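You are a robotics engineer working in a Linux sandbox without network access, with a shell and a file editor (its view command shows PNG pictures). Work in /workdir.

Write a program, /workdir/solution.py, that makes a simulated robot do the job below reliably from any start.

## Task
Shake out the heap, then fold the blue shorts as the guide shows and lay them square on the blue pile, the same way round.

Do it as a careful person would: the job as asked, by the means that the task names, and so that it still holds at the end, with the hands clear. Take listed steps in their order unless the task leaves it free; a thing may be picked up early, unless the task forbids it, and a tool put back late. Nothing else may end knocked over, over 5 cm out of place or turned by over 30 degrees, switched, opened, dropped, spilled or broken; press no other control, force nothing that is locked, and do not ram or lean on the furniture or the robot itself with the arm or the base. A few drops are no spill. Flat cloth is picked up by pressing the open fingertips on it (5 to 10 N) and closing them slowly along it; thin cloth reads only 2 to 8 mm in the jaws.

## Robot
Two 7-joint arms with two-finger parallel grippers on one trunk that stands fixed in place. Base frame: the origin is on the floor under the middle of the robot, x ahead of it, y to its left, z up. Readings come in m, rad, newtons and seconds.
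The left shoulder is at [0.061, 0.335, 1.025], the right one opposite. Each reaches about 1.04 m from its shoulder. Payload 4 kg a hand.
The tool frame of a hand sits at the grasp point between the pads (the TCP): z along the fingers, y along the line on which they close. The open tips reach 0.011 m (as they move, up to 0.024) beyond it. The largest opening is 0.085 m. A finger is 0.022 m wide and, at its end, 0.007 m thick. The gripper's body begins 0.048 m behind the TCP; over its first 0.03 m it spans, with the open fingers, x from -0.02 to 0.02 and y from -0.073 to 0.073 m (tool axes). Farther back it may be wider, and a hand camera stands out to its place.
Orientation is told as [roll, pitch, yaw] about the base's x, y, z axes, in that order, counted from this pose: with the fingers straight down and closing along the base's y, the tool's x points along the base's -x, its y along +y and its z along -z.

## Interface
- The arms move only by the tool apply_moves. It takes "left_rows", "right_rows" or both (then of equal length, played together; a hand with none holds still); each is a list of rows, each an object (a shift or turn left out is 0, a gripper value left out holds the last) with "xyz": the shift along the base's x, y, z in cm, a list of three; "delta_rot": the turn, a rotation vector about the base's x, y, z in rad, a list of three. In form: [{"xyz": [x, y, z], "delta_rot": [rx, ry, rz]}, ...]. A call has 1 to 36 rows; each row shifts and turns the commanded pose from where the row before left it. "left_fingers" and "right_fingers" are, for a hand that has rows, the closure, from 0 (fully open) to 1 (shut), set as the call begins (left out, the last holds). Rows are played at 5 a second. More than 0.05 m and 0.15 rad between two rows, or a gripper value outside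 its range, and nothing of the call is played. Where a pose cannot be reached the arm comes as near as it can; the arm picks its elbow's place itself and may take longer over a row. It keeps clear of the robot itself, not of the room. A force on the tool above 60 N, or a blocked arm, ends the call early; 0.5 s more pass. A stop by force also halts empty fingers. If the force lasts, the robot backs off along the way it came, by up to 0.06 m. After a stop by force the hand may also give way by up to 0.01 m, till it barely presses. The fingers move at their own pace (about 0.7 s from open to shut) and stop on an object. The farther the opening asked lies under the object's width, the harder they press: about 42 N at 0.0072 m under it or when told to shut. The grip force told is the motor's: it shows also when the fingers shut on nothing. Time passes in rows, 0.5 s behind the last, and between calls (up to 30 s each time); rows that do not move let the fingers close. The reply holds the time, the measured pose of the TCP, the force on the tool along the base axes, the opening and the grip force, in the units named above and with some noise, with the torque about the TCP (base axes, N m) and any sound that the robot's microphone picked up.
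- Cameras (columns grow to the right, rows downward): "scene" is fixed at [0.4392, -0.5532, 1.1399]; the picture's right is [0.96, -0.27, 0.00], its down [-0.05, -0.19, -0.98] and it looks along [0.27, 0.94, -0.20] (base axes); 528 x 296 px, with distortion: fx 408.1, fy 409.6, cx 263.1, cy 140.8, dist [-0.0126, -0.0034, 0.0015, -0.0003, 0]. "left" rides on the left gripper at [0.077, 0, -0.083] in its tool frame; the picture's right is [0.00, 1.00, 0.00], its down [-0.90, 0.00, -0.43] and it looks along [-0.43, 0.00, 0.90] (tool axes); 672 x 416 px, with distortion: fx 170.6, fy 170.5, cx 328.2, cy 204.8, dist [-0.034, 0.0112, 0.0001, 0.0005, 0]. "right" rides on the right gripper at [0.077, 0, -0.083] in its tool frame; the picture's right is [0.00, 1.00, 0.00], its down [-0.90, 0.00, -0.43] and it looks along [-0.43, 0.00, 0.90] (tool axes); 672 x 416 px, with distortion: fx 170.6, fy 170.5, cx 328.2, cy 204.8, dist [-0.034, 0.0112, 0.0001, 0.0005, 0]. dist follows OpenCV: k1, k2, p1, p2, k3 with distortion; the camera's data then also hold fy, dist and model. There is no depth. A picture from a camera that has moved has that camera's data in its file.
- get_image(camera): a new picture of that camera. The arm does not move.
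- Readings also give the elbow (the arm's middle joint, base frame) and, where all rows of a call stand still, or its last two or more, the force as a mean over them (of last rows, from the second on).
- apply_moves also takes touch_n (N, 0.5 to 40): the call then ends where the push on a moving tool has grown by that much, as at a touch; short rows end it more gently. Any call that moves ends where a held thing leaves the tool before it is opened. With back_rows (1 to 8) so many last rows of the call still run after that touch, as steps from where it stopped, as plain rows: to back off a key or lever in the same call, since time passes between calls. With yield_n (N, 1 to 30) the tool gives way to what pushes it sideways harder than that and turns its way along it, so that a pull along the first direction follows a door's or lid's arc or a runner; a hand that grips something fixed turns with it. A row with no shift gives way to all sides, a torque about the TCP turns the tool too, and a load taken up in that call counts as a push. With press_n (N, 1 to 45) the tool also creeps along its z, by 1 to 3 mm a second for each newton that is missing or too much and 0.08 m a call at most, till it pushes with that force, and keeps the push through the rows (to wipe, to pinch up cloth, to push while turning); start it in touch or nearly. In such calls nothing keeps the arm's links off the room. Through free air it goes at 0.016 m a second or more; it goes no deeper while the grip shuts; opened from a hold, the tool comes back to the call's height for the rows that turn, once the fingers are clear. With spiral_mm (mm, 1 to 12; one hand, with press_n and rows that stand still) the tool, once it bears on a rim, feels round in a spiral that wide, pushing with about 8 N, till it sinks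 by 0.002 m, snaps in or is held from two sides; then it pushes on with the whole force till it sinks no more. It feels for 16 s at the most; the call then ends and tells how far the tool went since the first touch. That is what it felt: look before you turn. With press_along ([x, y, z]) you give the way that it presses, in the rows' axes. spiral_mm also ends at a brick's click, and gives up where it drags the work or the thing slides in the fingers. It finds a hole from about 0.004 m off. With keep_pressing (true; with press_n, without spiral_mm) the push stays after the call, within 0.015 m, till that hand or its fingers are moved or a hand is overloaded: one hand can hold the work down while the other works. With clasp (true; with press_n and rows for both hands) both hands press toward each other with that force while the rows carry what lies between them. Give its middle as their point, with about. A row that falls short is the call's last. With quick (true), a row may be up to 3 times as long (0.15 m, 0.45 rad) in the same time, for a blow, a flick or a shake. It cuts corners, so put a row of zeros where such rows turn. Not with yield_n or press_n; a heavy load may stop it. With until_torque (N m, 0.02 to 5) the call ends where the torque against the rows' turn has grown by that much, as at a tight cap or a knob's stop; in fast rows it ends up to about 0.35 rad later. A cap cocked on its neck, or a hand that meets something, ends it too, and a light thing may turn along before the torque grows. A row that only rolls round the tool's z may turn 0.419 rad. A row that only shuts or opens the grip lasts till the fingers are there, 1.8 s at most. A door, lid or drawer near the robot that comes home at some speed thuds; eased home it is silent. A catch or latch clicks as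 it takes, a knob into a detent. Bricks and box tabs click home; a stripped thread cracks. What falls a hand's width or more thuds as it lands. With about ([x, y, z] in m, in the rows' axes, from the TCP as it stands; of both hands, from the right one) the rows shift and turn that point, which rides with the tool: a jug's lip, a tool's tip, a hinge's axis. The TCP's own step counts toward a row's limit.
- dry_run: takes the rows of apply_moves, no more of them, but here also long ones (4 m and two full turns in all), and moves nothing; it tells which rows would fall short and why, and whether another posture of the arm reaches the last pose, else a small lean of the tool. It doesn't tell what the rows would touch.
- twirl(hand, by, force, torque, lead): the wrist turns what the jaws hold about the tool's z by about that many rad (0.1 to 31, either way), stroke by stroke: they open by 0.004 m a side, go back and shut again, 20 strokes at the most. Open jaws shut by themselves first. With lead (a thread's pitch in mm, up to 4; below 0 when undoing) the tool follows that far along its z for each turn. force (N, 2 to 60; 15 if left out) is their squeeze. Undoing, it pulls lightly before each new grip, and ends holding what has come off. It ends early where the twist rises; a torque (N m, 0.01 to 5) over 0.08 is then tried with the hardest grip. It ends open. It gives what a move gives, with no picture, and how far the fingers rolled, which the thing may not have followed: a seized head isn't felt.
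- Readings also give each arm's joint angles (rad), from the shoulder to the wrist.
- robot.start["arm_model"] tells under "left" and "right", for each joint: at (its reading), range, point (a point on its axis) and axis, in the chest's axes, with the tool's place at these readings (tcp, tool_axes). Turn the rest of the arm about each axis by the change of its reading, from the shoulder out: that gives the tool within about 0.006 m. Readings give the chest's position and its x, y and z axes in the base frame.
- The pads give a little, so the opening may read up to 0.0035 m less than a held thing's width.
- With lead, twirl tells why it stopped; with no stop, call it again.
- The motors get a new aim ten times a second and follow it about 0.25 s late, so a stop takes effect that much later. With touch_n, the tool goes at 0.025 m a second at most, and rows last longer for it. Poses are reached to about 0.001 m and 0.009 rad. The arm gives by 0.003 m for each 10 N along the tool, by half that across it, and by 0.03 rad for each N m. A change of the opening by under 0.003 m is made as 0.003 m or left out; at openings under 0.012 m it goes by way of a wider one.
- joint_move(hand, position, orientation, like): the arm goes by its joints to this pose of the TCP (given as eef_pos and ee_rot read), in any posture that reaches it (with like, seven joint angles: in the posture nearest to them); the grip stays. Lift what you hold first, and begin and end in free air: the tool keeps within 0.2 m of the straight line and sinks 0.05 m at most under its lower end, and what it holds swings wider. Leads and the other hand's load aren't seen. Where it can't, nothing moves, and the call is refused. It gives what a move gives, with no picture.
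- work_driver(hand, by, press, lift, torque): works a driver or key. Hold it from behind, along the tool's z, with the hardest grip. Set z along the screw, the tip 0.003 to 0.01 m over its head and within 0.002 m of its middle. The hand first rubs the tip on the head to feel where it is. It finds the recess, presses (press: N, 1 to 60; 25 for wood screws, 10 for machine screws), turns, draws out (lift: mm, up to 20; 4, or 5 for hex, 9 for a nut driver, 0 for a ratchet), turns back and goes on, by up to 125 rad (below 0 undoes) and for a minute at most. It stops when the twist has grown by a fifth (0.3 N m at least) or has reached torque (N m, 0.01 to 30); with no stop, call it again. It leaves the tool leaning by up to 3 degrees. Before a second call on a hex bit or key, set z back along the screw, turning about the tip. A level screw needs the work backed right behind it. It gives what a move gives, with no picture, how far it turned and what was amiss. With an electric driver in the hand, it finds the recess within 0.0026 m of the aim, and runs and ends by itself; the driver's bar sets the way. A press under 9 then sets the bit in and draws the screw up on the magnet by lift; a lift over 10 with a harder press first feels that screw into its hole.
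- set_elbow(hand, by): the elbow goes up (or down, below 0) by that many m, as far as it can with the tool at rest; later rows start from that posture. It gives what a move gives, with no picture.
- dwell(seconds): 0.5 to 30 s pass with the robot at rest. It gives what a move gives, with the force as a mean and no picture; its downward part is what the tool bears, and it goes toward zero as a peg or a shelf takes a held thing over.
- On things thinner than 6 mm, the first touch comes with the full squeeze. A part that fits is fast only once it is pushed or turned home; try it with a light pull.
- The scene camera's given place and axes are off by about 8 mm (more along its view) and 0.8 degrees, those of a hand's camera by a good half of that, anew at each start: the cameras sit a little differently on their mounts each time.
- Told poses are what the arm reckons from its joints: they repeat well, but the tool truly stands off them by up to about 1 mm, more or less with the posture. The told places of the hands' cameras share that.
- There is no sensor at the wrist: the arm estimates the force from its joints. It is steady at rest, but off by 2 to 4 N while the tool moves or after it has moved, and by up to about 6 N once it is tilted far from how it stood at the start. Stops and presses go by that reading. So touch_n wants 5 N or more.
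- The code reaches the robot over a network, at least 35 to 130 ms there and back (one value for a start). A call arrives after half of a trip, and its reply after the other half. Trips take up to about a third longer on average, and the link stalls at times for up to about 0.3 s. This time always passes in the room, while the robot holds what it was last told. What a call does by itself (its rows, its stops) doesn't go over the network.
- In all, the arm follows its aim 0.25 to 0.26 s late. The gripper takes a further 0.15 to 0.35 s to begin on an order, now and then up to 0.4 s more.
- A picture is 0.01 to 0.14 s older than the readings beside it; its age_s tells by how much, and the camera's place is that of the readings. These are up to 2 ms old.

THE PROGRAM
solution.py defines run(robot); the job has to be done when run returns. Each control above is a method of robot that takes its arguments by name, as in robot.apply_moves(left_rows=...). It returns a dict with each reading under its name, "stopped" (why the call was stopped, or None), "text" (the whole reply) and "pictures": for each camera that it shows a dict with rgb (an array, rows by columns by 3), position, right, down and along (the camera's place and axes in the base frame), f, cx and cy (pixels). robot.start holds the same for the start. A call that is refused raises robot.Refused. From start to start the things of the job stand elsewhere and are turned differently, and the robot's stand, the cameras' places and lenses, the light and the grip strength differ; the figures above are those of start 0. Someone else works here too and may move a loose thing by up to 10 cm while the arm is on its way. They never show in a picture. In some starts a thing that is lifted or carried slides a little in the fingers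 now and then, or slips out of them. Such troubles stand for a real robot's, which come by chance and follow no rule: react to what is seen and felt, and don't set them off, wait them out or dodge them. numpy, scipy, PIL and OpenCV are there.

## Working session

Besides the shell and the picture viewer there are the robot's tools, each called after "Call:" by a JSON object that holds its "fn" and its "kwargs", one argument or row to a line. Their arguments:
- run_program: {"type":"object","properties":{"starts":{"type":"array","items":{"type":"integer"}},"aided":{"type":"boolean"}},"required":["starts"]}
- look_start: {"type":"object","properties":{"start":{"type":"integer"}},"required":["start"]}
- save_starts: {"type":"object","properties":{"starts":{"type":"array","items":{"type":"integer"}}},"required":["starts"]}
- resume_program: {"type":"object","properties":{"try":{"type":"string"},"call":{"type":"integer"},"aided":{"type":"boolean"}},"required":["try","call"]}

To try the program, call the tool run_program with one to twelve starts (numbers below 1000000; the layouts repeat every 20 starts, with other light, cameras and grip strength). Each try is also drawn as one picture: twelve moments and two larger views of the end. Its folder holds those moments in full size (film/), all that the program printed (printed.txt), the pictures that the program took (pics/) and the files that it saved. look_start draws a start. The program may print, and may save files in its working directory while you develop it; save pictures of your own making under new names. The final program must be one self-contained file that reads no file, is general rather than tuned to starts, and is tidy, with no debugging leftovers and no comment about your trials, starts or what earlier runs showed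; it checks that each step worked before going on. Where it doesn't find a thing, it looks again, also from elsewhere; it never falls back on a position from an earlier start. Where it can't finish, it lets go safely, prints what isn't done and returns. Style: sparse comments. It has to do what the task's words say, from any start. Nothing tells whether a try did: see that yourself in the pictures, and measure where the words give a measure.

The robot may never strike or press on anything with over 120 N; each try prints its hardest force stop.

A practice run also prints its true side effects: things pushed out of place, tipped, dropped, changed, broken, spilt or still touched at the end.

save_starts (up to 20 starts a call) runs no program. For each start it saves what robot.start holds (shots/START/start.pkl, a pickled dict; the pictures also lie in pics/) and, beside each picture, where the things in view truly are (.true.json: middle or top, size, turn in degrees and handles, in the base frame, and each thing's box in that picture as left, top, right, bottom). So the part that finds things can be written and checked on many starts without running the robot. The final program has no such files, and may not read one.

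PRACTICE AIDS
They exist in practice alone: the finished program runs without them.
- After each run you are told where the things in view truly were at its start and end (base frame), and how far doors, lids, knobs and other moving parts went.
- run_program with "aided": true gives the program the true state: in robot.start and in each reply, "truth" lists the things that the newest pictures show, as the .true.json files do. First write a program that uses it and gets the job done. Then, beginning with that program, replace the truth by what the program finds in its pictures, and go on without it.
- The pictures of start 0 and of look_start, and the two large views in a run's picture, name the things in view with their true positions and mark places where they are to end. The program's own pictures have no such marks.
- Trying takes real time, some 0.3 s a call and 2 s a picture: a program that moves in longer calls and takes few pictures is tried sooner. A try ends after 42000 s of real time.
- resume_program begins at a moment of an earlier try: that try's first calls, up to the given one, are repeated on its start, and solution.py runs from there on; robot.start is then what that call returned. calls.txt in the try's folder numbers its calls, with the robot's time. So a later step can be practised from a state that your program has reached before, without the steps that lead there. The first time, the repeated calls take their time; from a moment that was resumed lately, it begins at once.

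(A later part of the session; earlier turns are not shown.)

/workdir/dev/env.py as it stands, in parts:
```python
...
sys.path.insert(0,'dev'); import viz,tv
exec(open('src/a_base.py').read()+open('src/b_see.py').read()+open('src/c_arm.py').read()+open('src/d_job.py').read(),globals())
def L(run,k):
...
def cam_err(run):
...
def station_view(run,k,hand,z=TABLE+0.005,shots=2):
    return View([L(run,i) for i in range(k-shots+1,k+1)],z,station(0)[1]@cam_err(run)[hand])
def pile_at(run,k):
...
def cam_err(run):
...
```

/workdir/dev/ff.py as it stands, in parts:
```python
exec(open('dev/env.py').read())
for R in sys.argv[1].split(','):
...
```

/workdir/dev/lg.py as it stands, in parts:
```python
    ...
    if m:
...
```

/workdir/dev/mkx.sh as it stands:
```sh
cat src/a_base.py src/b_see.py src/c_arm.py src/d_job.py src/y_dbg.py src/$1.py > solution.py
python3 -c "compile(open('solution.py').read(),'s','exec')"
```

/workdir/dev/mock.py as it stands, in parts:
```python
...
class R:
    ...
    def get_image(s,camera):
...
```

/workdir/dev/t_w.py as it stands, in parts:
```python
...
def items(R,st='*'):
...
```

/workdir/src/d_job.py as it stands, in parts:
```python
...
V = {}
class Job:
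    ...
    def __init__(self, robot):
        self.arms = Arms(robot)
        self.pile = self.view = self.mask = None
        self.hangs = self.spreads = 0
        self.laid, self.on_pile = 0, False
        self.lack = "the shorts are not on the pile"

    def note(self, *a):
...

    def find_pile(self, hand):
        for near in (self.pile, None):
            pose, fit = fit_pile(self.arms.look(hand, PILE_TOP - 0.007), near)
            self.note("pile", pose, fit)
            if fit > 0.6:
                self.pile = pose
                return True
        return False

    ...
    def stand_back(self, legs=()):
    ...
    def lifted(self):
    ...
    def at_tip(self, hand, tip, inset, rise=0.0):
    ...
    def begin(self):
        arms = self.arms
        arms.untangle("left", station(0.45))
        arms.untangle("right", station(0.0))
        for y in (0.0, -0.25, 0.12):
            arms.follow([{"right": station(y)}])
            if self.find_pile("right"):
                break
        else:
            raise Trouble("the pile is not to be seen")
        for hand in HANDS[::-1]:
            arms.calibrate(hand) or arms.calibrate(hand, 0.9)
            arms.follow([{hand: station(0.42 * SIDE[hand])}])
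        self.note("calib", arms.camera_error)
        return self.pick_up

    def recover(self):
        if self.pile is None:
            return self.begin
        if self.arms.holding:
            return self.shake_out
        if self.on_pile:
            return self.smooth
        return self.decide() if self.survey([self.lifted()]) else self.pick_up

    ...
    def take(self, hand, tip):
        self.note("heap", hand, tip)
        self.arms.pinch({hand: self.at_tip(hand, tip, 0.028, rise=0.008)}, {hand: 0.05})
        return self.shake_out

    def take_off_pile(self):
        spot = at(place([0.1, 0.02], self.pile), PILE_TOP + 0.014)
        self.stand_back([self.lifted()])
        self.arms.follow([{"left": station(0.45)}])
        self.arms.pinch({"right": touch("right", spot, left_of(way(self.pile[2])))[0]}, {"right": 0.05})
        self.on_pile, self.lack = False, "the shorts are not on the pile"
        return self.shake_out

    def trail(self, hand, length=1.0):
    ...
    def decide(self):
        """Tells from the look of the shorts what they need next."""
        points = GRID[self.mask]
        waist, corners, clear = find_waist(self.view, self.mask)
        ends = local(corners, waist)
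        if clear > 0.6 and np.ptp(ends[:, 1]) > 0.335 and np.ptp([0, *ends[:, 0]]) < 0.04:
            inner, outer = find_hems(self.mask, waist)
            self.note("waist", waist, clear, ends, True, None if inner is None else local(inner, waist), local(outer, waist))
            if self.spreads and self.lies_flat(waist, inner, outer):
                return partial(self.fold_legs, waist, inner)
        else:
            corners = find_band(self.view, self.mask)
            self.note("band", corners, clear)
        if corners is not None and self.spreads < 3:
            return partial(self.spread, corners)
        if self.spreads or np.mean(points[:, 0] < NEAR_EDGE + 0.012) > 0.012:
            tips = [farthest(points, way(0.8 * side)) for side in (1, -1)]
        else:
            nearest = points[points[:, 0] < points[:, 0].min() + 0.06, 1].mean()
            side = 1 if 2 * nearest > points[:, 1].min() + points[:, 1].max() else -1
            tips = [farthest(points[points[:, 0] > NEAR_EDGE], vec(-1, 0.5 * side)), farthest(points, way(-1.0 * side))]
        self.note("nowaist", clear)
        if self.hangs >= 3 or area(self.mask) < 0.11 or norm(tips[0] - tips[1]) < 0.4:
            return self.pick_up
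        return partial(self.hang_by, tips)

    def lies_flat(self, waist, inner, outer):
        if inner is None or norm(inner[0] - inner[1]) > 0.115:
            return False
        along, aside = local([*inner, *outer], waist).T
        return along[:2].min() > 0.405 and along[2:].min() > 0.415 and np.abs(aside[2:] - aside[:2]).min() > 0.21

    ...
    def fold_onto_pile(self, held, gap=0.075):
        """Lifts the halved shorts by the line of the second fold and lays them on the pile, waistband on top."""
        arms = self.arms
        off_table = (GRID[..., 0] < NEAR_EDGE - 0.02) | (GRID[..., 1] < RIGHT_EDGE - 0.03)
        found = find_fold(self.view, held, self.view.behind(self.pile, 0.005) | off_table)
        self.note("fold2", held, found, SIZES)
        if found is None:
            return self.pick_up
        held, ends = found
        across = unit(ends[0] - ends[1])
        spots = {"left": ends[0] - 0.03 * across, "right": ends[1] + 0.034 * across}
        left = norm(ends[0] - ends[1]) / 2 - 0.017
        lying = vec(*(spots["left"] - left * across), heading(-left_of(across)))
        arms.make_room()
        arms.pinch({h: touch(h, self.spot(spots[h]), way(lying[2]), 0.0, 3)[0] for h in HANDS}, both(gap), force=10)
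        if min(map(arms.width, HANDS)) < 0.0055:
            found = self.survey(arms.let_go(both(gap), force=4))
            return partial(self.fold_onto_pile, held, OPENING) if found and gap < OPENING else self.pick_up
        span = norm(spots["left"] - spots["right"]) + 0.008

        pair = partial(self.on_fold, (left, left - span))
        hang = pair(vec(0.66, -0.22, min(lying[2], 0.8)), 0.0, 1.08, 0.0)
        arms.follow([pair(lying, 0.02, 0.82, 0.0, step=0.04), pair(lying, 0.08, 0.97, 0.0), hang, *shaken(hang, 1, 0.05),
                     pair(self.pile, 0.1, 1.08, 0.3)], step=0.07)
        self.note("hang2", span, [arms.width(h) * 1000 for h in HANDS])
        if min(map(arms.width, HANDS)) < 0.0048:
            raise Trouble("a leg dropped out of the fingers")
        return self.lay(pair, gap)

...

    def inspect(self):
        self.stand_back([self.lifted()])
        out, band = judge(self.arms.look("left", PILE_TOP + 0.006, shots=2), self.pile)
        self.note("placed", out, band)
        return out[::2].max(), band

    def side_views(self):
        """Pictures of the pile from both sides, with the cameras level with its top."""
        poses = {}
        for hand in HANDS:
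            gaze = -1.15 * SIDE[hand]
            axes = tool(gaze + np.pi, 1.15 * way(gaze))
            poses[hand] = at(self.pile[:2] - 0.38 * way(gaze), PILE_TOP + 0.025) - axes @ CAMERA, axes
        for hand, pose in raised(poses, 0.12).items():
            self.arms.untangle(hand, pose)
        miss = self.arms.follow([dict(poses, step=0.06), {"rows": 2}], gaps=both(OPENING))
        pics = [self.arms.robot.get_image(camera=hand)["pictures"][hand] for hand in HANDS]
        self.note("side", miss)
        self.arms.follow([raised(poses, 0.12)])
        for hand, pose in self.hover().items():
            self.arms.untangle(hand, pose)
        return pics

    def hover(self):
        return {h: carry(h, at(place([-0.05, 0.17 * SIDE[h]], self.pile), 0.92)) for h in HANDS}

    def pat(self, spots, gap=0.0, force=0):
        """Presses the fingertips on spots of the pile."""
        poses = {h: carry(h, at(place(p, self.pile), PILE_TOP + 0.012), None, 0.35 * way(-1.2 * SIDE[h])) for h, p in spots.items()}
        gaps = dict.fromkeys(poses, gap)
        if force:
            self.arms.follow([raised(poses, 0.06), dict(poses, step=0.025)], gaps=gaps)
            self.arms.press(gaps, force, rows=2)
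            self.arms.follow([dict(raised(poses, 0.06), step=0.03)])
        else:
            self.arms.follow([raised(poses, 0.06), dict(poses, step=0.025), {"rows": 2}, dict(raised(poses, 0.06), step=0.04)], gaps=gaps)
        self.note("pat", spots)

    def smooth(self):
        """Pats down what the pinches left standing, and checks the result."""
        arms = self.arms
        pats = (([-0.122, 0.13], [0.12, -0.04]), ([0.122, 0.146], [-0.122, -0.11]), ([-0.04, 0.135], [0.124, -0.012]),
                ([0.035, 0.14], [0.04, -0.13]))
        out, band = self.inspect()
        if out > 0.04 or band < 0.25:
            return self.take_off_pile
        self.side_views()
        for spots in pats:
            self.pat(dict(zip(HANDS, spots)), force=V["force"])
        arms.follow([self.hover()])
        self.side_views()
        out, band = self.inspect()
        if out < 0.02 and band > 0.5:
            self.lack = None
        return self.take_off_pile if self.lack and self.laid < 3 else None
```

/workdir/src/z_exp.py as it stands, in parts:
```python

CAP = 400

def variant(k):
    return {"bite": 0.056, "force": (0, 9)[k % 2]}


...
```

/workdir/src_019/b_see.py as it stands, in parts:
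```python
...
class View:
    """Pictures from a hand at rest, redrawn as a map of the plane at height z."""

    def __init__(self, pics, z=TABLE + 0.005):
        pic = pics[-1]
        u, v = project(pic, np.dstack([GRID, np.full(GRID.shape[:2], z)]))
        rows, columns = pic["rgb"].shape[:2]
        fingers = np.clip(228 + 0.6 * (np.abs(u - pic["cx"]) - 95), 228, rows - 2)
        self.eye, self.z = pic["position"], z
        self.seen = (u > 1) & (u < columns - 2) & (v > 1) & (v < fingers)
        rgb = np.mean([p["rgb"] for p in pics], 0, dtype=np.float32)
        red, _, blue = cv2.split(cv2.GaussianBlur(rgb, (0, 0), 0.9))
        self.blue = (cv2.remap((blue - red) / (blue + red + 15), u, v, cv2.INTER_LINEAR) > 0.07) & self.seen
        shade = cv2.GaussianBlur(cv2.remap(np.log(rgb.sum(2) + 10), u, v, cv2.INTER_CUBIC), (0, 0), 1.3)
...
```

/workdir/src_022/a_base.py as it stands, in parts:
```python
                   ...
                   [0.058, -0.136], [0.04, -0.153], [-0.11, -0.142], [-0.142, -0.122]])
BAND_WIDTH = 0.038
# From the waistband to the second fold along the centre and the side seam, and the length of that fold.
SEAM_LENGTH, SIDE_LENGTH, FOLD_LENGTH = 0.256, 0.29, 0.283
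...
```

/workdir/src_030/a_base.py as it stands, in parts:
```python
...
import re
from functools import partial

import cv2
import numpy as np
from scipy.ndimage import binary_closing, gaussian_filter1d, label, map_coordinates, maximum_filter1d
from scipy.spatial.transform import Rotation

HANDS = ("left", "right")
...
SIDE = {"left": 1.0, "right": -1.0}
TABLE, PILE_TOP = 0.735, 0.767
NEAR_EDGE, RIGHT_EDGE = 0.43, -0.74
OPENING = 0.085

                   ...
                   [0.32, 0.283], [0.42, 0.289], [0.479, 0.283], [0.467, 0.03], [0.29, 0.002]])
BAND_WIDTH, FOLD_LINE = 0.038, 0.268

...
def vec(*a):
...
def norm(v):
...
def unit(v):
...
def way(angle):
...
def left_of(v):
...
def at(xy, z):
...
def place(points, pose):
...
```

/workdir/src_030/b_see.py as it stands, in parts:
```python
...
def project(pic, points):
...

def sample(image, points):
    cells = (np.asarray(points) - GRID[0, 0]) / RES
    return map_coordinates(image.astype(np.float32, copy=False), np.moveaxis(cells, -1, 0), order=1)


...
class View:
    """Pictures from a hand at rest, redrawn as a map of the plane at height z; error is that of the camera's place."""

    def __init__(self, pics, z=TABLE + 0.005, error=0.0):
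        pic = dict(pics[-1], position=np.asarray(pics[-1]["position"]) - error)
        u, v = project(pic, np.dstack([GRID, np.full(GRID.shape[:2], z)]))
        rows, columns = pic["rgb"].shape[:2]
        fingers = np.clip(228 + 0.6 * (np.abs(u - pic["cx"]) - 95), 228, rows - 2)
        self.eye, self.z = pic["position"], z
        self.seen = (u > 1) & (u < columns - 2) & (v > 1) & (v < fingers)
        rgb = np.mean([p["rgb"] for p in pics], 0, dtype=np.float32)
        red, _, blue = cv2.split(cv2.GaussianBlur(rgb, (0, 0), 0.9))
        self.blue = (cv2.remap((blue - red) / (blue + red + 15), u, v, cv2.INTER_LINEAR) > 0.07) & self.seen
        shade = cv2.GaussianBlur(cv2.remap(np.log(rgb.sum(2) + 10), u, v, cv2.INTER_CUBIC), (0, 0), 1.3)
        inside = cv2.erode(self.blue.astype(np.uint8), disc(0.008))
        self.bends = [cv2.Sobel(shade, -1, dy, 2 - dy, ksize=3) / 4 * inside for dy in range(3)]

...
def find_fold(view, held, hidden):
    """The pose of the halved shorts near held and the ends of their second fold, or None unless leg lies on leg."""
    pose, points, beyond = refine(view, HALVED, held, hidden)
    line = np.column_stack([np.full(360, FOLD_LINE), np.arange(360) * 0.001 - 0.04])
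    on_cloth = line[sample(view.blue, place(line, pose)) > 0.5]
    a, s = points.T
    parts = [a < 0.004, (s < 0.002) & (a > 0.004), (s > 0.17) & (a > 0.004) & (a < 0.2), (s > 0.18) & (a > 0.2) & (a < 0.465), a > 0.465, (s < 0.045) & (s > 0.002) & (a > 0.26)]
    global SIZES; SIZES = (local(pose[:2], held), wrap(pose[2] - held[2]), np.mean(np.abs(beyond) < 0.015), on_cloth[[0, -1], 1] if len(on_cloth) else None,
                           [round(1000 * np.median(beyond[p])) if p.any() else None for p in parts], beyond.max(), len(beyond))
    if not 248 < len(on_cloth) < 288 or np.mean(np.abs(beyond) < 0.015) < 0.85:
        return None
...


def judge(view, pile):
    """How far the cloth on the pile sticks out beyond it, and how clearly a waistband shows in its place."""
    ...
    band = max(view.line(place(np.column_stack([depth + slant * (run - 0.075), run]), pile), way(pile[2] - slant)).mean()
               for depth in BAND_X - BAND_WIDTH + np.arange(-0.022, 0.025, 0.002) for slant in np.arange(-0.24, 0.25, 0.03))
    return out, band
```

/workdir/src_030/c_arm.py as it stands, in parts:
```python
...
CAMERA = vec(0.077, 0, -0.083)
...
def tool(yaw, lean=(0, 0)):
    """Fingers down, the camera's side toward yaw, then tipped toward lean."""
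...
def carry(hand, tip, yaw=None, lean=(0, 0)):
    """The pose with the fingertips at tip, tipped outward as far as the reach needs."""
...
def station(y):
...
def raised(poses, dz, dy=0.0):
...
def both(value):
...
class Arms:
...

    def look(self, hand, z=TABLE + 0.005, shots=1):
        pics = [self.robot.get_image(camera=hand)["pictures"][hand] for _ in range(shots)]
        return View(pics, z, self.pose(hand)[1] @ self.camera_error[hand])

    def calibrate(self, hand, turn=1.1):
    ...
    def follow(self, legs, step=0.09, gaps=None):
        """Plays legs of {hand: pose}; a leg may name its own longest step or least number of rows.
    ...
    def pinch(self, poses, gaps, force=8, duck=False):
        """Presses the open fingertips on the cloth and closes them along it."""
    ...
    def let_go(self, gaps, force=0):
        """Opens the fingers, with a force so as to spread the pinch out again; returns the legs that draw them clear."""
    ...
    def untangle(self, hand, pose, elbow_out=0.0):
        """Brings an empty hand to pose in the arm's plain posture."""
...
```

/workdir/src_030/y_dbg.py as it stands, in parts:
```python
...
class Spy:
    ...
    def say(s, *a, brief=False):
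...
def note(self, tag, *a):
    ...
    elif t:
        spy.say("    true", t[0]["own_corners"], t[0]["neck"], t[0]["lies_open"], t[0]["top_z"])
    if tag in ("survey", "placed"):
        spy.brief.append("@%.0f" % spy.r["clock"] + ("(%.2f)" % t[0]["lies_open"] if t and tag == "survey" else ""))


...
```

View /workdir/v/b.png

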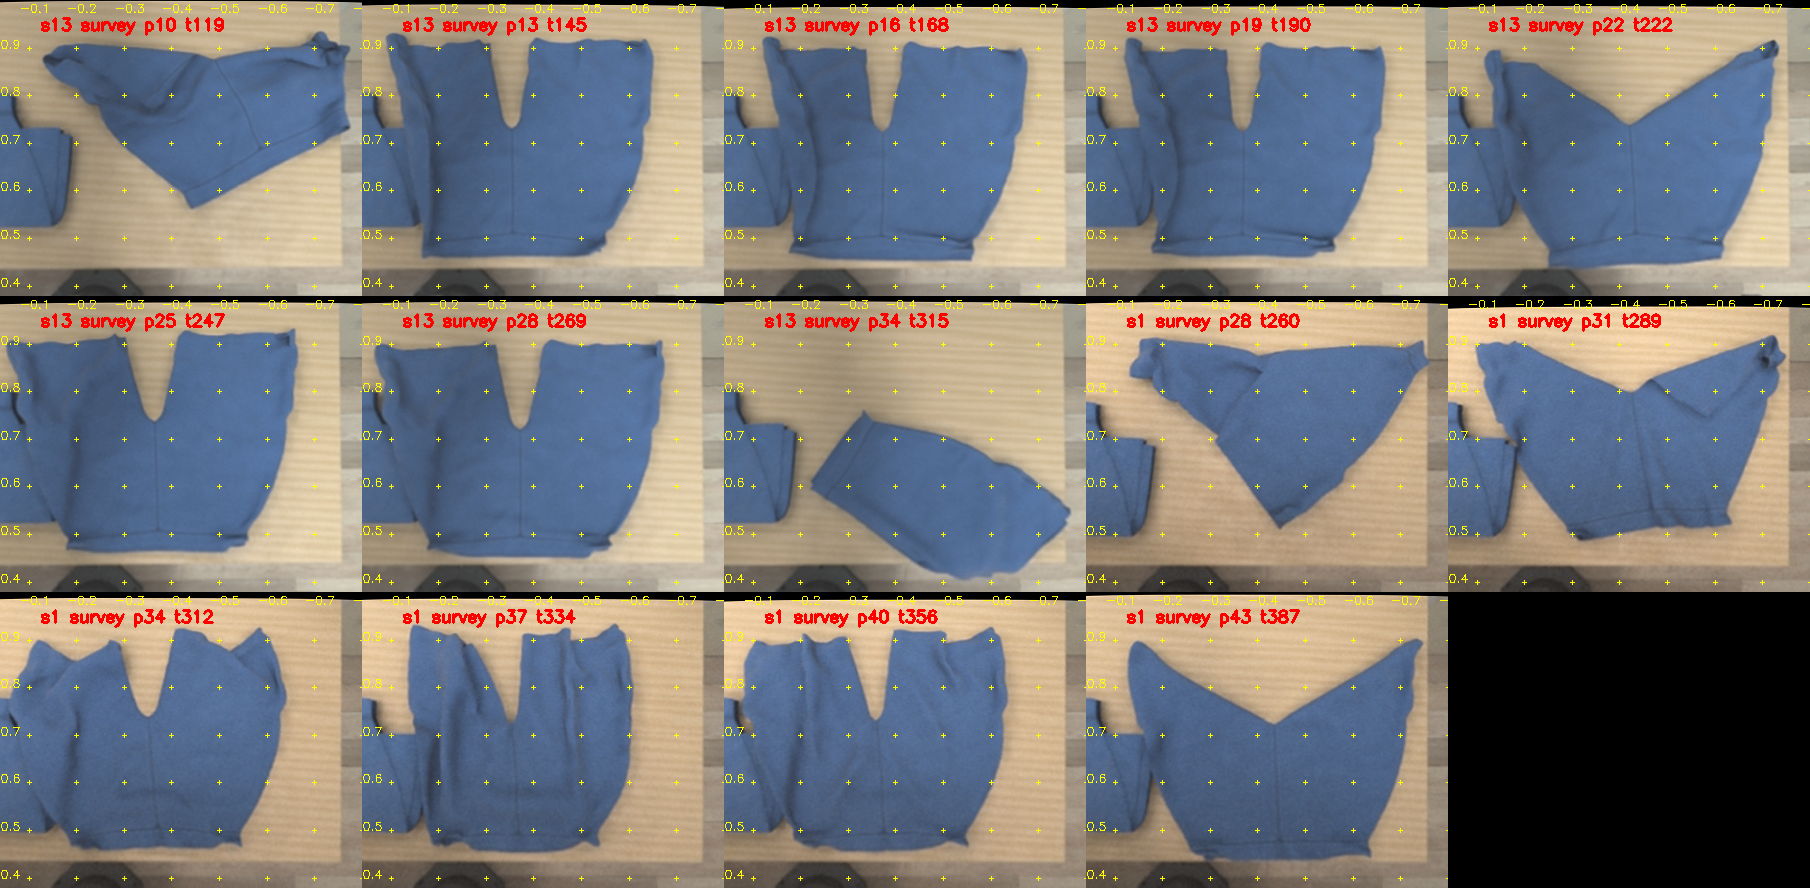

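```bash
cd /workdir && python3 dev/lg.py 031 12 30 60 | grep -v -E "true|pat p" | cut -c1-150 | awk '$5<0.82' | head -16
```

```text
#30 261 | 0.576 0.205 0.940 w20.1 F2 q 0.2 0.6 -0.0 1.4 0.0 1.2 0.0 | 0.626 -0.132 0.940 w20.4 F2 q 0.4 0.8 0.1 1.0 -0.1 1.3 0.0 
#31 263 | 0.508 0.166 0.798 w20.1 F3 q -0.1 0.7 -0.3 2.0 -0.3 0.4 0.4 | 0.543 -0.089 0.799 w20.4 F3 q 0.3 0.7 -0.1 1.8 -0.5 0.5 0.6 
#32 264 | 0.508 0.166 0.795 w20.1 F4 q -0.1 0.7 -0.3 2.0 -0.3 0.3 0.4 | 0.543 -0.089 0.797 w20.4 F8 q 0.3 0.7 -0.1 1.8 -0.5 0.5 0.6 
#33 265 | 0.506 0.166 0.856 w20.1 F1 q -0.1 0.6 -0.3 1.9 -0.3 0.5 0.4 | 0.542 -0.089 0.854 w20.4 F2 q 0.3 0.6 -0.0 1.7 -0.5 0.6 0.5 
#35 266 | 0.544 0.171 0.799 w20.1 F2 q -0.1 0.7 -0.3 1.8 -0.3 0.5 0.4 | 0.581 -0.074 0.803 w20.4 F11 q 0.3 0.8 -0.0 1.6 -0.5 0.6 0.5 
#36 267 | 0.544 0.171 0.795 w20.1 F6 q -0.1 0.7 -0.3 1.8 -0.2 0.4 0.4 | 0.580 -0.074 0.803 w20.4 F9 q 0.3 0.8 -0.0 1.6 -0.5 0.6 0.5 
#37 268 | 0.543 0.172 0.854 w20.1 F1 q -0.1 0.6 -0.3 1.8 -0.2 0.6 0.4 | 0.576 -0.074 0.855 w20.4 F2 q 0.3 0.7 -0.0 1.6 -0.4 0.7 0.5 
#39 270 | 0.583 0.176 0.798 w20.1 F2 q -0.1 0.8 -0.3 1.7 -0.2 0.5 0.4 | 0.618 -0.057 0.801 w20.7 F8 q 0.3 0.8 -0.0 1.5 -0.4 0.7 0.5 
#40 270 | 0.583 0.176 0.795 w20.1 F4 q -0.1 0.8 -0.3 1.7 -0.2 0.5 0.4 | 0.618 -0.057 0.801 w20.7 F8 q 0.3 0.8 -0.0 1.5 -0.4 0.6 0.5 
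#41 272 | 0.583 0.177 0.856 w20.1 F1 q -0.1 0.7 -0.3 1.7 -0.2 0.7 0.3 | 0.614 -0.056 0.854 w20.4 F2 q 0.3 0.8 0.0 1.4 -0.4 0.8 0.4 
#43 273 | 0.623 0.183 0.799 w20.1 F1 q -0.1 0.8 -0.2 1.5 -0.2 0.6 0.3 | 0.655 -0.035 0.802 w20.7 F6 q 0.3 0.9 0.0 1.3 -0.4 0.7 0.4 
#44 274 | 0.623 0.183 0.795 w20.1 F6 q -0.1 0.8 -0.2 1.5 -0.2 0.6 0.3 | 0.655 -0.035 0.801 w20.7 F9 q 0.3 0.9 0.0 1.3 -0.4 0.7 0.4 
#45 275 | 0.622 0.183 0.855 w20.1 F2 q -0.1 0.7 -0.2 1.5 -0.2 0.8 0.3 | 0.652 -0.034 0.853 w20.4 F2 q 0.3 0.9 0.0 1.2 -0.4 0.9 0.4 
#47 277 | 0.663 0.190 0.798 w20.1 F2 q -0.1 0.9 -0.2 1.4 -0.2 0.7 0.3 | 0.692 -0.012 0.803 w20.4 F6 q 0.4 1.0 0.0 1.1 -0.4 0.8 0.3 
#48 278 | 0.663 0.190 0.795 w20.1 F5 q -0.1 0.9 -0.2 1.4 -0.2 0.7 0.3 | 0.692 -0.011 0.802 w20.4 F8 q 0.4 1.0 0.0 1.1 -0.4 0.8 0.3 
#49 279 | 0.662 0.189 0.856 w20.1 F1 q -0.0 0.8 -0.2 1.3 -0.2 0.8 0.3 | 0.688 -0.012 0.852 w20.4 F2 q 0.4 0.9 0.0 1.0 -0.4 1.0 0.3 
```

```bash
cd /workdir && python3 - <<'E'
s=open('src/d_job.py').read()
i=s.index("    def side_views(self):")
s=s[:i]+'''    def hover(self):
        return {h: carry(h, at(place([-0.05, 0.17 * SIDE[h]], self.pile), 0.92)) for h in HANDS}

    def pat(self):
        """Walks the shut fingers from the fold to the waistband, which drives the bulges out."""
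        xs = np.linspace(-0.122, 0.118, 7)
        side_seam = -0.112, -0.102, -0.088, -0.072, -0.055, -0.037, -0.024
        legs = []
        for x, *ys in [(x, 0.05, -0.12) for x in xs[:5]] + [(x, 0.137, y) for x, y in zip(xs, side_seam)]:
            poses = {h: carry(h, at(place([x, y], self.pile), PILE_TOP + 0.01), None, 0.35 * way(-1.2 * SIDE[h]))
                     for h, y in zip(HANDS, ys)}
            legs += [raised(poses, 0.05), dict(poses, step=0.018), {"rows": 2}, dict(raised(poses, 0.05), step=0.03)]
        self.arms.follow([self.hover(), {"rows": 8}], gaps=both(0.0))
        self.arms.follow([*legs, self.hover()])
        self.note("pat")

    def top_height(self):
        """The height of the highest cloth on the pile, seen from both sides with the cameras level with it."""
        arms, poses = self.arms, {}
        for hand in HANDS:
            gaze = -1.15 * SIDE[hand]
            axes = tool(gaze + np.pi, 1.15 * way(gaze))
            poses[hand] = at(self.pile[:2] - 0.38 * way(gaze), FLAT) - axes @ CAMERA, axes
            arms.untangle(hand, raised(poses, 0.12)[hand])
        arms.follow([dict(poses, step=0.06), {"rows": 2}], gaps=both(OPENING))
        heights = [skyline(arms.picture(hand), self.pile).max() for hand in HANDS]
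        self.note("side", heights)
        arms.follow([raised(poses, 0.12)])
        for hand, pose in self.hover().items():
            arms.untangle(hand, pose)
        return min(heights)

    def smooth(self):
        """Pats the shorts flat, and takes them up again unless they lie as they should."""
        if self.lies_square(0.025):
            for _ in range(3):
                self.pat()
                height = self.top_height()
                if height < FLAT - 0.004:
                    break
            if self.lies_square(0.015) and height < FLAT + 0.003:
                self.lack = None
        return self.pick_up if self.lack and self.laid < 4 else None
'''
s=s.replace('''    def inspect(self):
        self.stand_back([self.lifted()])
        out, band = judge(self.arms.look("left", PILE_TOP + 0.006, shots=2), self.pile)
        self.note("placed", out, band)
        return out[::2].max(), band
''','''    def lies_square(self, allowed):
        self.stand_back([self.lifted()])
        out, band = judge(self.arms.look("left", PILE_TOP + 0.006, shots=2), self.pile)
        self.note("placed", out, band)
        return out[::2].max() < allowed and band > 0.4
''')
s=s.replace('''        self.arms.pinch({hand: self.at_tip(hand, tip, 0.028, rise=0.008)}, {hand: 0.05})
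        return self.shake_out
''','''        self.arms.pinch({hand: self.at_tip(hand, tip, 0.028, rise=0.008)}, {hand: 0.05})
        return self.shake_out
''')
s=s.replace('''        spot = at(place([0.1, 0.02], self.pile), PILE_TOP + 0.014)
''','''        spot = at(place(next(self.holds), self.pile), PILE_TOP + 0.014)
''')
s=s.replace('''        self.on_pile, self.lack = False, "the shorts are not on the pile"
        return self.shake_out
''','''        return self.shake_out
''')
s=s.replace('''        arms = self.arms
        for hand in HANDS if "right" not in arms.holding else ["right"]:
''','''        arms = self.arms
        self.on_pile, self.lack = False, "the shorts are not on the pile"
        for hand in HANDS if "right" not in arms.holding else ["right"]:
''')
s=s.replace('''        self.laid, self.on_pile = 0, False
''','''        self.laid, self.on_pile = 0, False
        self.holds = cycle([(0.1, 0.02), (0.02, -0.1), (0.1, 0.12), (-0.1, -0.08), (-0.1, 0.1)])
''')
s=s.replace("norm(inner[0] - inner[1]) > 0.115","norm(inner[0] - inner[1]) > 0.13").replace(".min() > 0.21",".min() > 0.185")
s=s.replace("self.spreads < 3","self.spreads < 2 + (clear < 0.6)")
s=s.replace('ends[1] + 0.034 * across','ends[1] + V["inset"] * across').replace("/ 2 - 0.017","/ 2 - 0.015")
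s=s.replace('''    def find_pile(self, hand):''','''    def give_up(self):
        """Sets down what is held and takes the hands clear."""
        arms = self.arms
        if len(arms.holding) == 2:
            arms.let_go({"left": 0.06})
        for hand in list(arms.holding):
            arms.follow([self.lifted(), *({hand: carry(hand, vec(0.65, 0.45 * SIDE[hand], z))} for z in (1.3, TABLE + 0.06))])
            arms.follow(arms.let_go({hand: 0.06}))
        arms.follow([self.lifted(), {h: station(0.42 * SIDE[h]) for h in HANDS}], gaps=both(OPENING))

    def find_pile(self, hand):''')
open('src/d_job.py','w').write(s)

s=open('src/a_base.py').read()
s=s.replace("from functools import partial\n","from functools import partial\nfrom itertools import cycle\n")
s=s.replace("maximum_filter1d\n","maximum_filter1d, median_filter\n")
s=s.replace("TABLE, PILE_TOP = 0.735, 0.767\n","TABLE, PILE_TOP = 0.735, 0.767\nFLAT = PILE_TOP + 0.033\n")
s=s.replace("BAND_WIDTH, FOLD_LINE = 0.038, 0.268","BAND_WIDTH = 0.038\nSECOND_FOLD = vec(0.266, 0, np.pi / 2 - 0.05)")
s=s.replace("\nSECOND_FOLD = vec(0.266, 0, np.pi / 2 - 0.05)","\nSECOND_FOLD = np.array([0.266, 0, np.pi / 2 - 0.05])")
open('src/a_base.py','w').write(s)

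s=open('src/b_see.py').read()
s=s.replace("    line = np.column_stack([np.full(360, FOLD_LINE), np.arange(360) * 0.001 - 0.04])\n","    line = SECOND_FOLD[:2] + np.arange(-0.04, 0.32, 0.001)[:, None] * way(SECOND_FOLD[2])\n")
s=s.replace("np.arange(-0.022, 0.025, 0.002)","np.arange(-0.026, 0.025, 0.002)")
s=s.replace('''    """Pictures from a hand at rest, redrawn as a map of the plane at height z; error is that of the camera's place."""

    def __init__(self, pics, z=TABLE + 0.005, error=0.0):
        pic = dict(pics[-1], position=np.asarray(pics[-1]["position"]) - error)
''','''    """Pictures from a hand at rest, redrawn as a map of the plane at height z."""

    def __init__(self, pics, z):
        pic = pics[-1]
''')
s+='''

def skyline(pic, pile):
    """The height of the blue's upper edge across the pile, in a picture taken from the side."""
    line = pile[:2] + np.arange(-0.2, 0.2, 0.004)[:, None] * left_of(unit(pile[:2] - pic["position"][:2]))
    heights = PILE_TOP + np.arange(0, 0.075, 0.001)
    u, v = project(pic, np.stack(np.broadcast_arrays(*line.T, heights[:, None]), -1))
    blueness = tint(cv2.remap(cv2.GaussianBlur(pic["rgb"].astype(np.float32), (0, 0), 0.6), u, v, cv2.INTER_LINEAR))
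    limit = (np.median(blueness[:18, 20:-20]) + np.median(blueness[-20:])) / 2
    return median_filter(heights[np.cumsum(np.where(blueness > limit, 1, -2), 0).argmax(0)], 5)
'''
s=s.replace('''        red, _, blue = cv2.split(cv2.GaussianBlur(rgb, (0, 0), 0.9))
        self.blue = (cv2.remap((blue - red) / (blue + red + 15), u, v, cv2.INTER_LINEAR) > 0.07) & self.seen
''','''        self.blue = (cv2.remap(tint(cv2.GaussianBlur(rgb, (0, 0), 0.9)), u, v, cv2.INTER_LINEAR) > 0.07) & self.seen
''')
s=s.replace('''def sample(image, points):''','''def tint(rgb):
    red, _, blue = cv2.split(rgb)
    return (blue - red) / (blue + red + 15)


def sample(image, points):''')
open('src/b_see.py','w').write(s)

s=open('src/c_arm.py').read()
s=s.replace('''    def look(self, hand, z=TABLE + 0.005, shots=1):
        pics = [self.robot.get_image(camera=hand)["pictures"][hand] for _ in range(shots)]
        return View(pics, z, self.pose(hand)[1] @ self.camera_error[hand])
''','''    def picture(self, hand):
        pic = self.robot.get_image(camera=hand)["pictures"][hand]
        return dict(pic, position=np.asarray(pic["position"]) - self.pose(hand)[1] @ self.camera_error[hand])

    def look(self, hand, z=TABLE + 0.005, shots=1):
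        return View([self.picture(hand) for _ in range(shots)], z)
''')
open('src/c_arm.py','w').write(s)
s=open('dev/env.py').read()
s=s.replace("return View([L(run,i) for i in range(k-shots+1,k+1)],z,station(0)[1]@cam_err(run)[hand])","return View([dict(p,position=p['position']-station(0)[1]@cam_err(run)[hand]) for p in (L(run,i) for i in range(k-shots+1,k+1))],z)")
open('dev/env.py','w').write(s)
for f in ('z_exp','z_dry'):
    s=open(f'src/{f}.py').read()
    s=s.replace('"force": (0, 9)[k % 2]','"inset": (0.034, 0.046)[k % 2]')
    open(f'src/{f}.py','w').write(s)
s=open('src/y_dbg.py').read()
s=s.replace('''t[0]["lies_open"], t[0]["top_z"])''','''t[0]["lies_open"], t[0]["top_z"])
        if tag == "placed":
            spy.say("    ext", t[0]["corners"], t[0]["centre"])''')
open('src/y_dbg.py','w').write(s)
E
sed -n '/def decide/,/def lies_flat/p' src/d_job.py; sh dev/mk.sh; python3 dev/mock.py 5 x | tail -3; python3 dev/ff.py 030 2>&1 | tail -13 | cut -c1-170; sh dev/mkx.sh z_dry
```

```text
    def decide(self):
        """Tells from the look of the shorts what they need next."""
        points = GRID[self.mask]
        waist, corners, clear = find_waist(self.view, self.mask)
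        ends = local(corners, waist)
        if clear > 0.6 and np.ptp(ends[:, 1]) > 0.335 and np.ptp([0, *ends[:, 0]]) < 0.04:
            inner, outer = find_hems(self.mask, waist)
            self.note("waist", waist, clear, ends, True, None if inner is None else local(inner, waist), local(outer, waist))
            if self.spreads and self.lies_flat(waist, inner, outer):
                return partial(self.fold_legs, waist, inner)
        else:
            corners = find_band(self.view, self.mask)
            self.note("band", corners, clear)
        if corners is not None and self.spreads < 2 + (clear < 0.6):
            return partial(self.spread, corners)
        if self.spreads or np.mean(points[:, 0] < NEAR_EDGE + 0.012) > 0.012:
            tips = [farthest(points, way(0.8 * side)) for side in (1, -1)]
        else:
            nearest = points[points[:, 0] < points[:, 0].min() + 0.06, 1].mean()
            side = 1 if 2 * nearest > points[:, 1].min() + points[:, 1].max() else -1
            tips = [farthest(points[points[:, 0] > NEAR_EDGE], vec(-1, 0.5 * side)), farthest(points, way(-1.0 * side))]
        self.note("nowaist", clear)
        if self.hangs >= 3 or area(self.mask) < 0.11 or norm(tips[0] - tips[1]) < 0.4:
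            return self.pick_up
        return partial(self.hang_by, tips)

    def lies_flat(self, waist, inner, outer):
#0 t=0 5 {'bite': 0.056, 'inset': 0.046} begin pick_up take shake_out @66 spread @81 spread @97 hang_by @117 spread @133 spread @149 hang_by @169 spread @185 spread @200 pick_up take shake_out @255 spread @271 spread @287 hang_by @307 spread @323 spread @338 hang_by @358 spread @374 spread @390 pick_up take shake_out | LACK real 11
402.19999999999965
runs/030_start1 19 True [[-0.027, 0.004], -0.054, 1.0, [0.001, 0.268], [1, -1, -2, 1, 1, None], 0.003, 86]
runs/030_start4 19 True [[-0.009, 0.003], -0.054, 1.0, [-0.003, 0.269], [1, 0, -1, 1, 0, None], 0.009, 79]
runs/030_start7 19 True [[-0.022, 0.003], -0.058, 1.0, [-0.002, 0.267], [1, 0, -1, 1, 0, None], 0.005, 87]
runs/030_start8 18 True [[-0.03, 0.002], -0.056, 1.0, [0.006, 0.271], [-7, 1, 3, -1, -1, None], 0.006, 85]
runs/030_start10 19 True [[-0.017, -0.002], -0.07, 1.0, [-0.002, 0.28], [6, 1, 1, 3, 6, None], 0.012, 86]
runs/030_start11 18 True [[-0.029, 0.006], -0.077, 1.0, [0.005, 0.269], [0, 0, 2, -1, 0, None], 0.007, 86]
runs/030_start12 23 True [[-0.023, 0.0], -0.069, 1.0, [0.008, 0.265], [3, -1, -1, 0, 1, None], 0.005, 86]
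runs/030_start13 34 True [[-0.01, 0.006], -0.07, 1.0, [0.0, 0.267], [-1, 0, 2, 0, -4, None], 0.005, 80]
runs/030_start14 19 False [[0.023, -0.006], -0.007, 0.488, [0.027, 0.319], [52, -13, 52, -8, -12, None], 0.052, 86]
runs/030_start15 22 True [[-0.026, -0.012], -0.025, 0.988, [0.009, 0.264], [-1, 0, 0, 1, -1, None], 0.014, 84]
runs/030_start16 19 True [[-0.031, 0.002], -0.046, 1.0, [0.007, 0.265], [-3, 1, 2, 0, -3, None], 0.011, 83]
runs/030_start17 22 True [[-0.025, 0.0], -0.048, 1.0, [0.002, 0.263], [0, 0, 0, 0, -1, None], 0.005, 86]
```

Call:
{"fn": "run_program", "kwargs": {
  "starts": [0,3],
  "aided": true
}}

```text
start 0: the program ran to its end; ended at 296 s after 103 calls; force stops 0; side effects: none; picture: runs/032_start0/film.png
truly, at the start (base frame, m): blue shorts middle [0.641, 0.435, 0.767], its own corners (two of the hem, then the upper outer ends) [[0.619, 0.484, 0.736], [0.604, 0.354, 0.736], [0.617, 0.365, 0.763], [0.591, 0.42, 0.737]], the middle of its top edge [0.672, 0.358, 0.803], 21% lying open; folded blue shorts middle [0.688, -0.013, 0.759], turned -66.0 degrees; folded blue shorts middle [0.669, -0.005, 0.743], turned -67.0 degrees
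truly, at the end (base frame, m): blue shorts middle [0.641, 0.435, 0.767], its own corners (two of the hem, then the upper outer ends) [[0.619, 0.484, 0.736], [0.604, 0.354, 0.736], [0.617, 0.365, 0.763], [0.591, 0.42, 0.737]], the middle of its top edge [0.672, 0.358, 0.803], 21% lying open; folded blue shorts middle [0.688, -0.013, 0.759], turned -66.0 degrees; folded blue shorts middle [0.669, -0.005, 0.743], turned -67.0 degrees
#0 t=0 0 {'bite': 0.056, 'inset': 0.034}
@25(0.21)
@48(0.21)
@95(0.21)
@148
@296

start 3: the program ran to its end; ended at 260 s after 101 calls; force stops 0; side effects: none; picture: runs/032_start3/film.png
truly, at the start (base frame, m): blue shorts middle [0.641, 0.435, 0.767], its own corners (two of the hem, then the upper outer ends) [[0.619, 0.484, 0.736], [0.604, 0.354, 0.736], [0.617, 0.365, 0.763], [0.591, 0.42, 0.737]], the middle of its top edge [0.672, 0.358, 0.803], 21% lying open; folded blue shorts middle [0.653, -0.045, 0.759], turned -97.0 degrees; folded blue shorts middle [0.642, -0.041, 0.743], turned -98.0 degrees
truly, at the end (base frame, m): blue shorts middle [0.641, 0.435, 0.767], its own corners (two of the hem, then the upper outer ends) [[0.619, 0.484, 0.736], [0.604, 0.354, 0.736], [0.617, 0.365, 0.763], [0.591, 0.42, 0.737]], the middle of its top edge [0.672, 0.358, 0.803], 21% lying open; folded blue shorts middle [0.653, -0.045, 0.759], turned -97.0 degrees; folded blue shorts middle [0.642, -0.041, 0.743], turned -98.0 degrees
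#0 t=0 3 {'bite': 0.056, 'inset': 0.046}
@24(0.21)
@45(0.21)
@92(0.21)
@118
@259
```

```bash
cd /workdir && n=$(grep "===== smooth" runs/032_start0/log.txt | sed 's/#\([0-9]*\).*/\1/'); python3 dev/lg.py 032 0 $((n-3)) $((n+22)) | grep -v true | cut -c1-220; grep " side p" runs/032_start*/log.txt;  python3 dev/sv.py 032 0
```

```text
#52 t=113 laid2 p12 0.002
#53 115 | 0.525 0.049 0.796 w27.7 F3 q 1.7 1.4 1.1 2.1 0.4 -0.1 -0.5 | 0.609 -0.144 0.796 w28.1 F3 q 1.1 1.2 0.9 2.3 0.1 -1.0 -2.5 
#54 116 | 0.492 0.035 0.801 w28.1 F1 q 1.8 1.2 1.1 2.1 0.4 -0.0 -0.4 | 0.571 -0.161 0.803 w28.1 F4 q 1.1 1.2 1.0 2.4 0.3 -1.0 -2.5 ["left  row 3 (row 3: the arm would meet the robot's body;  0.005 m and 0.017 rad)"]
#55 127 | 0.580 0.069 0.960 w28.1 F2 q 0.0 1.3 -1.8 1.2 -1.6 -1.9 3.1 | 0.670 -0.122 0.965 w28.1 F1 q 0.3 0.8 -0.1 0.9 0.1 1.3 -1.6 ['left  row 4 (row 4: joint 7 at its end (1 is at the shoulder);  0.008 m and 0.035 rad)
#55 t=127 ===== smooth
#56 130 | 0.540 0.019 1.159 w85.1 F1 q 0.2 0.8 -1.4 0.8 -2.1 -1.9 2.1 | 0.540 -0.420 1.160 w85.1 F1 q -0.9 0.5 -1.1 1.2 0.5 1.6 -0.2 
#57 148 | 0.540 0.018 1.160 w85.1 F2 q 0.8 0.5 0.3 0.8 -0.1 1.7 -0.5 | 0.540 -0.420 1.160 w85.1 F1 q -0.9 0.5 -1.1 1.2 0.5 1.6 -0.2 
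#60 t=148 placed p15 [-0.01, -0.017, -0.007, -0.014, -0.006, -0.014, -0.012, -0.011] 1.0
#60 t=148     ext [[0.515, 0.557, 0.746], [0.597, 0.278, 0.743], [0.775, 0.392, 0.756], [0.75, 0.502, 0.766]] [0.641, 0.435, 0.767]
#61 151 | 0.581 0.124 0.940 w0.0 F2 q 0.5 0.7 0.2 1.2 -0.2 1.2 0.1 | 0.714 -0.188 0.940 w0.0 F1 q 0.0 1.1 -0.9 0.6 0.7 1.6 -0.3 
#62 160 | 0.707 0.056 0.845 w0.0 F3 q 0.3 1.0 0.1 1.0 -0.4 1.0 0.4 | 0.775 -0.115 0.846 w0.0 F1 q -0.1 1.3 -1.0 0.6 0.7 1.2 -0.1 
#63 168 | 0.635 0.119 0.846 w0.0 F2 q 0.2 0.8 0.1 1.4 -0.5 0.8 0.5 | 0.716 -0.084 0.845 w0.0 F1 q -0.1 1.2 -1.0 1.0 0.7 1.1 -0.3 
#64 177 | 0.581 0.126 0.939 w0.0 F1 q 0.5 0.7 0.3 1.2 -0.2 1.2 0.1 | 0.715 -0.185 0.939 w0.0 F1 q -0.0 1.1 -0.9 0.6 0.8 1.6 -0.3 
#65 t=177 pat p16
#66 182 | 0.582 0.237 0.956 w0.0 F3 q -0.8 0.8 -0.6 1.9 -1.1 0.8 -0.8 | 0.715 -0.185 0.939 w0.0 F1 q -0.0 1.1 -0.9 0.6 0.8 1.6 -0.3 
#67 188 | 0.582 0.237 0.956 w0.0 F3 q -0.8 0.8 -0.6 1.9 -1.1 0.8 -0.8 | 0.582 -0.260 0.956 w0.0 F3 q -0.8 0.8 -0.6 1.8 -1.0 0.9 -0.8 
#68 190 | 0.582 0.236 0.837 w85.1 F3 q -0.8 1.1 -0.6 1.9 -1.2 0.7 -0.5 | 0.582 -0.261 0.836 w85.1 F3 q -0.8 1.1 -0.6 1.8 -1.1 0.8 -0.5 
#70 t=190 side p18 [0.841, 0.841]
#71 192 | 0.583 0.238 0.956 w85.1 F4 q -0.8 0.8 -0.6 1.9 -1.1 0.8 -0.8 | 0.583 -0.262 0.956 w85.1 F4 q -0.8 0.8 -0.6 1.8 -1.0 0.9 -0.8 
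#72 196 | 0.581 0.125 0.940 w85.1 F2 q 0.3 0.7 -0.1 1.2 0.1 1.2 -0.0 | 0.583 -0.262 0.956 w85.1 F5 q -0.8 0.8 -0.6 1.8 -1.0 0.9 -0.8 
#73 199 | 0.581 0.125 0.940 w85.1 F2 q 0.3 0.7 -0.1 1.2 0.1 1.2 -0.0 | 0.714 -0.189 0.938 w85.1 F0 q 0.2 1.0 0.1 0.7 -0.1 1.5 0.0 
#74 202 | 0.581 0.124 0.940 w0.0 F2 q 0.3 0.7 -0.1 1.2 0.1 1.2 -0.0 | 0.715 -0.188 0.942 w0.0 F1 q 0.2 0.9 0.1 0.7 -0.0 1.5 0.0 
#75 210 | 0.706 0.055 0.847 w0.0 F3 q 0.2 1.0 -0.3 1.0 -0.1 0.9 0.2 | 0.773 -0.114 0.846 w0.0 F2 q 0.1 1.1 -0.1 0.7 -0.2 1.2 0.2 
#76 219 | 0.635 0.118 0.845 w0.0 F1 q 0.0 0.8 -0.3 1.4 -0.1 0.7 0.2 | 0.717 -0.085 0.845 w0.0 F2 q 0.2 1.0 -0.1 1.0 -0.2 1.0 0.3 
#77 227 | 0.581 0.127 0.939 w0.0 F1 q 0.3 0.7 -0.1 1.2 0.1 1.2 -0.0 | 0.715 -0.187 0.938 w0.0 F1 q 0.2 1.0 0.1 0.7 -0.1 1.5 0.1 
runs/032_start0/log.txt:#70 t=190 side p18 [0.841, 0.841]
runs/032_start0/log.txt:#83 t=238 side p21 [0.841, 0.841]
runs/032_start0/log.txt:#96 t=285 side p24 [0.841, 0.841]
runs/032_start3/log.txt:#68 t=157 side p18 [0.841, 0.841]
runs/032_start3/log.txt:#81 t=203 side p21 [0.841, 0.841]
runs/032_start3/log.txt:#94 t=249 side p24 [0.841, 0.841]
```

View /workdir/v/b.png

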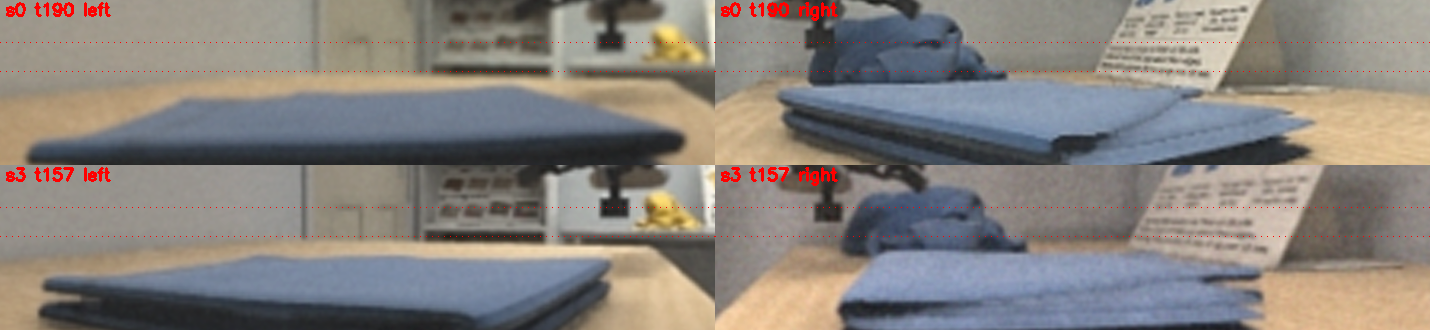

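```bash
cd /workdir && sed -i 's/^CAP = 400/CAP = 520/' src/z_exp.py && sh dev/mk.sh && python3 -c "compile(open('solution.py').read(),'s','exec')" && rm -rf src_033 && cp -r src src_033
```

```text
(no output)
```

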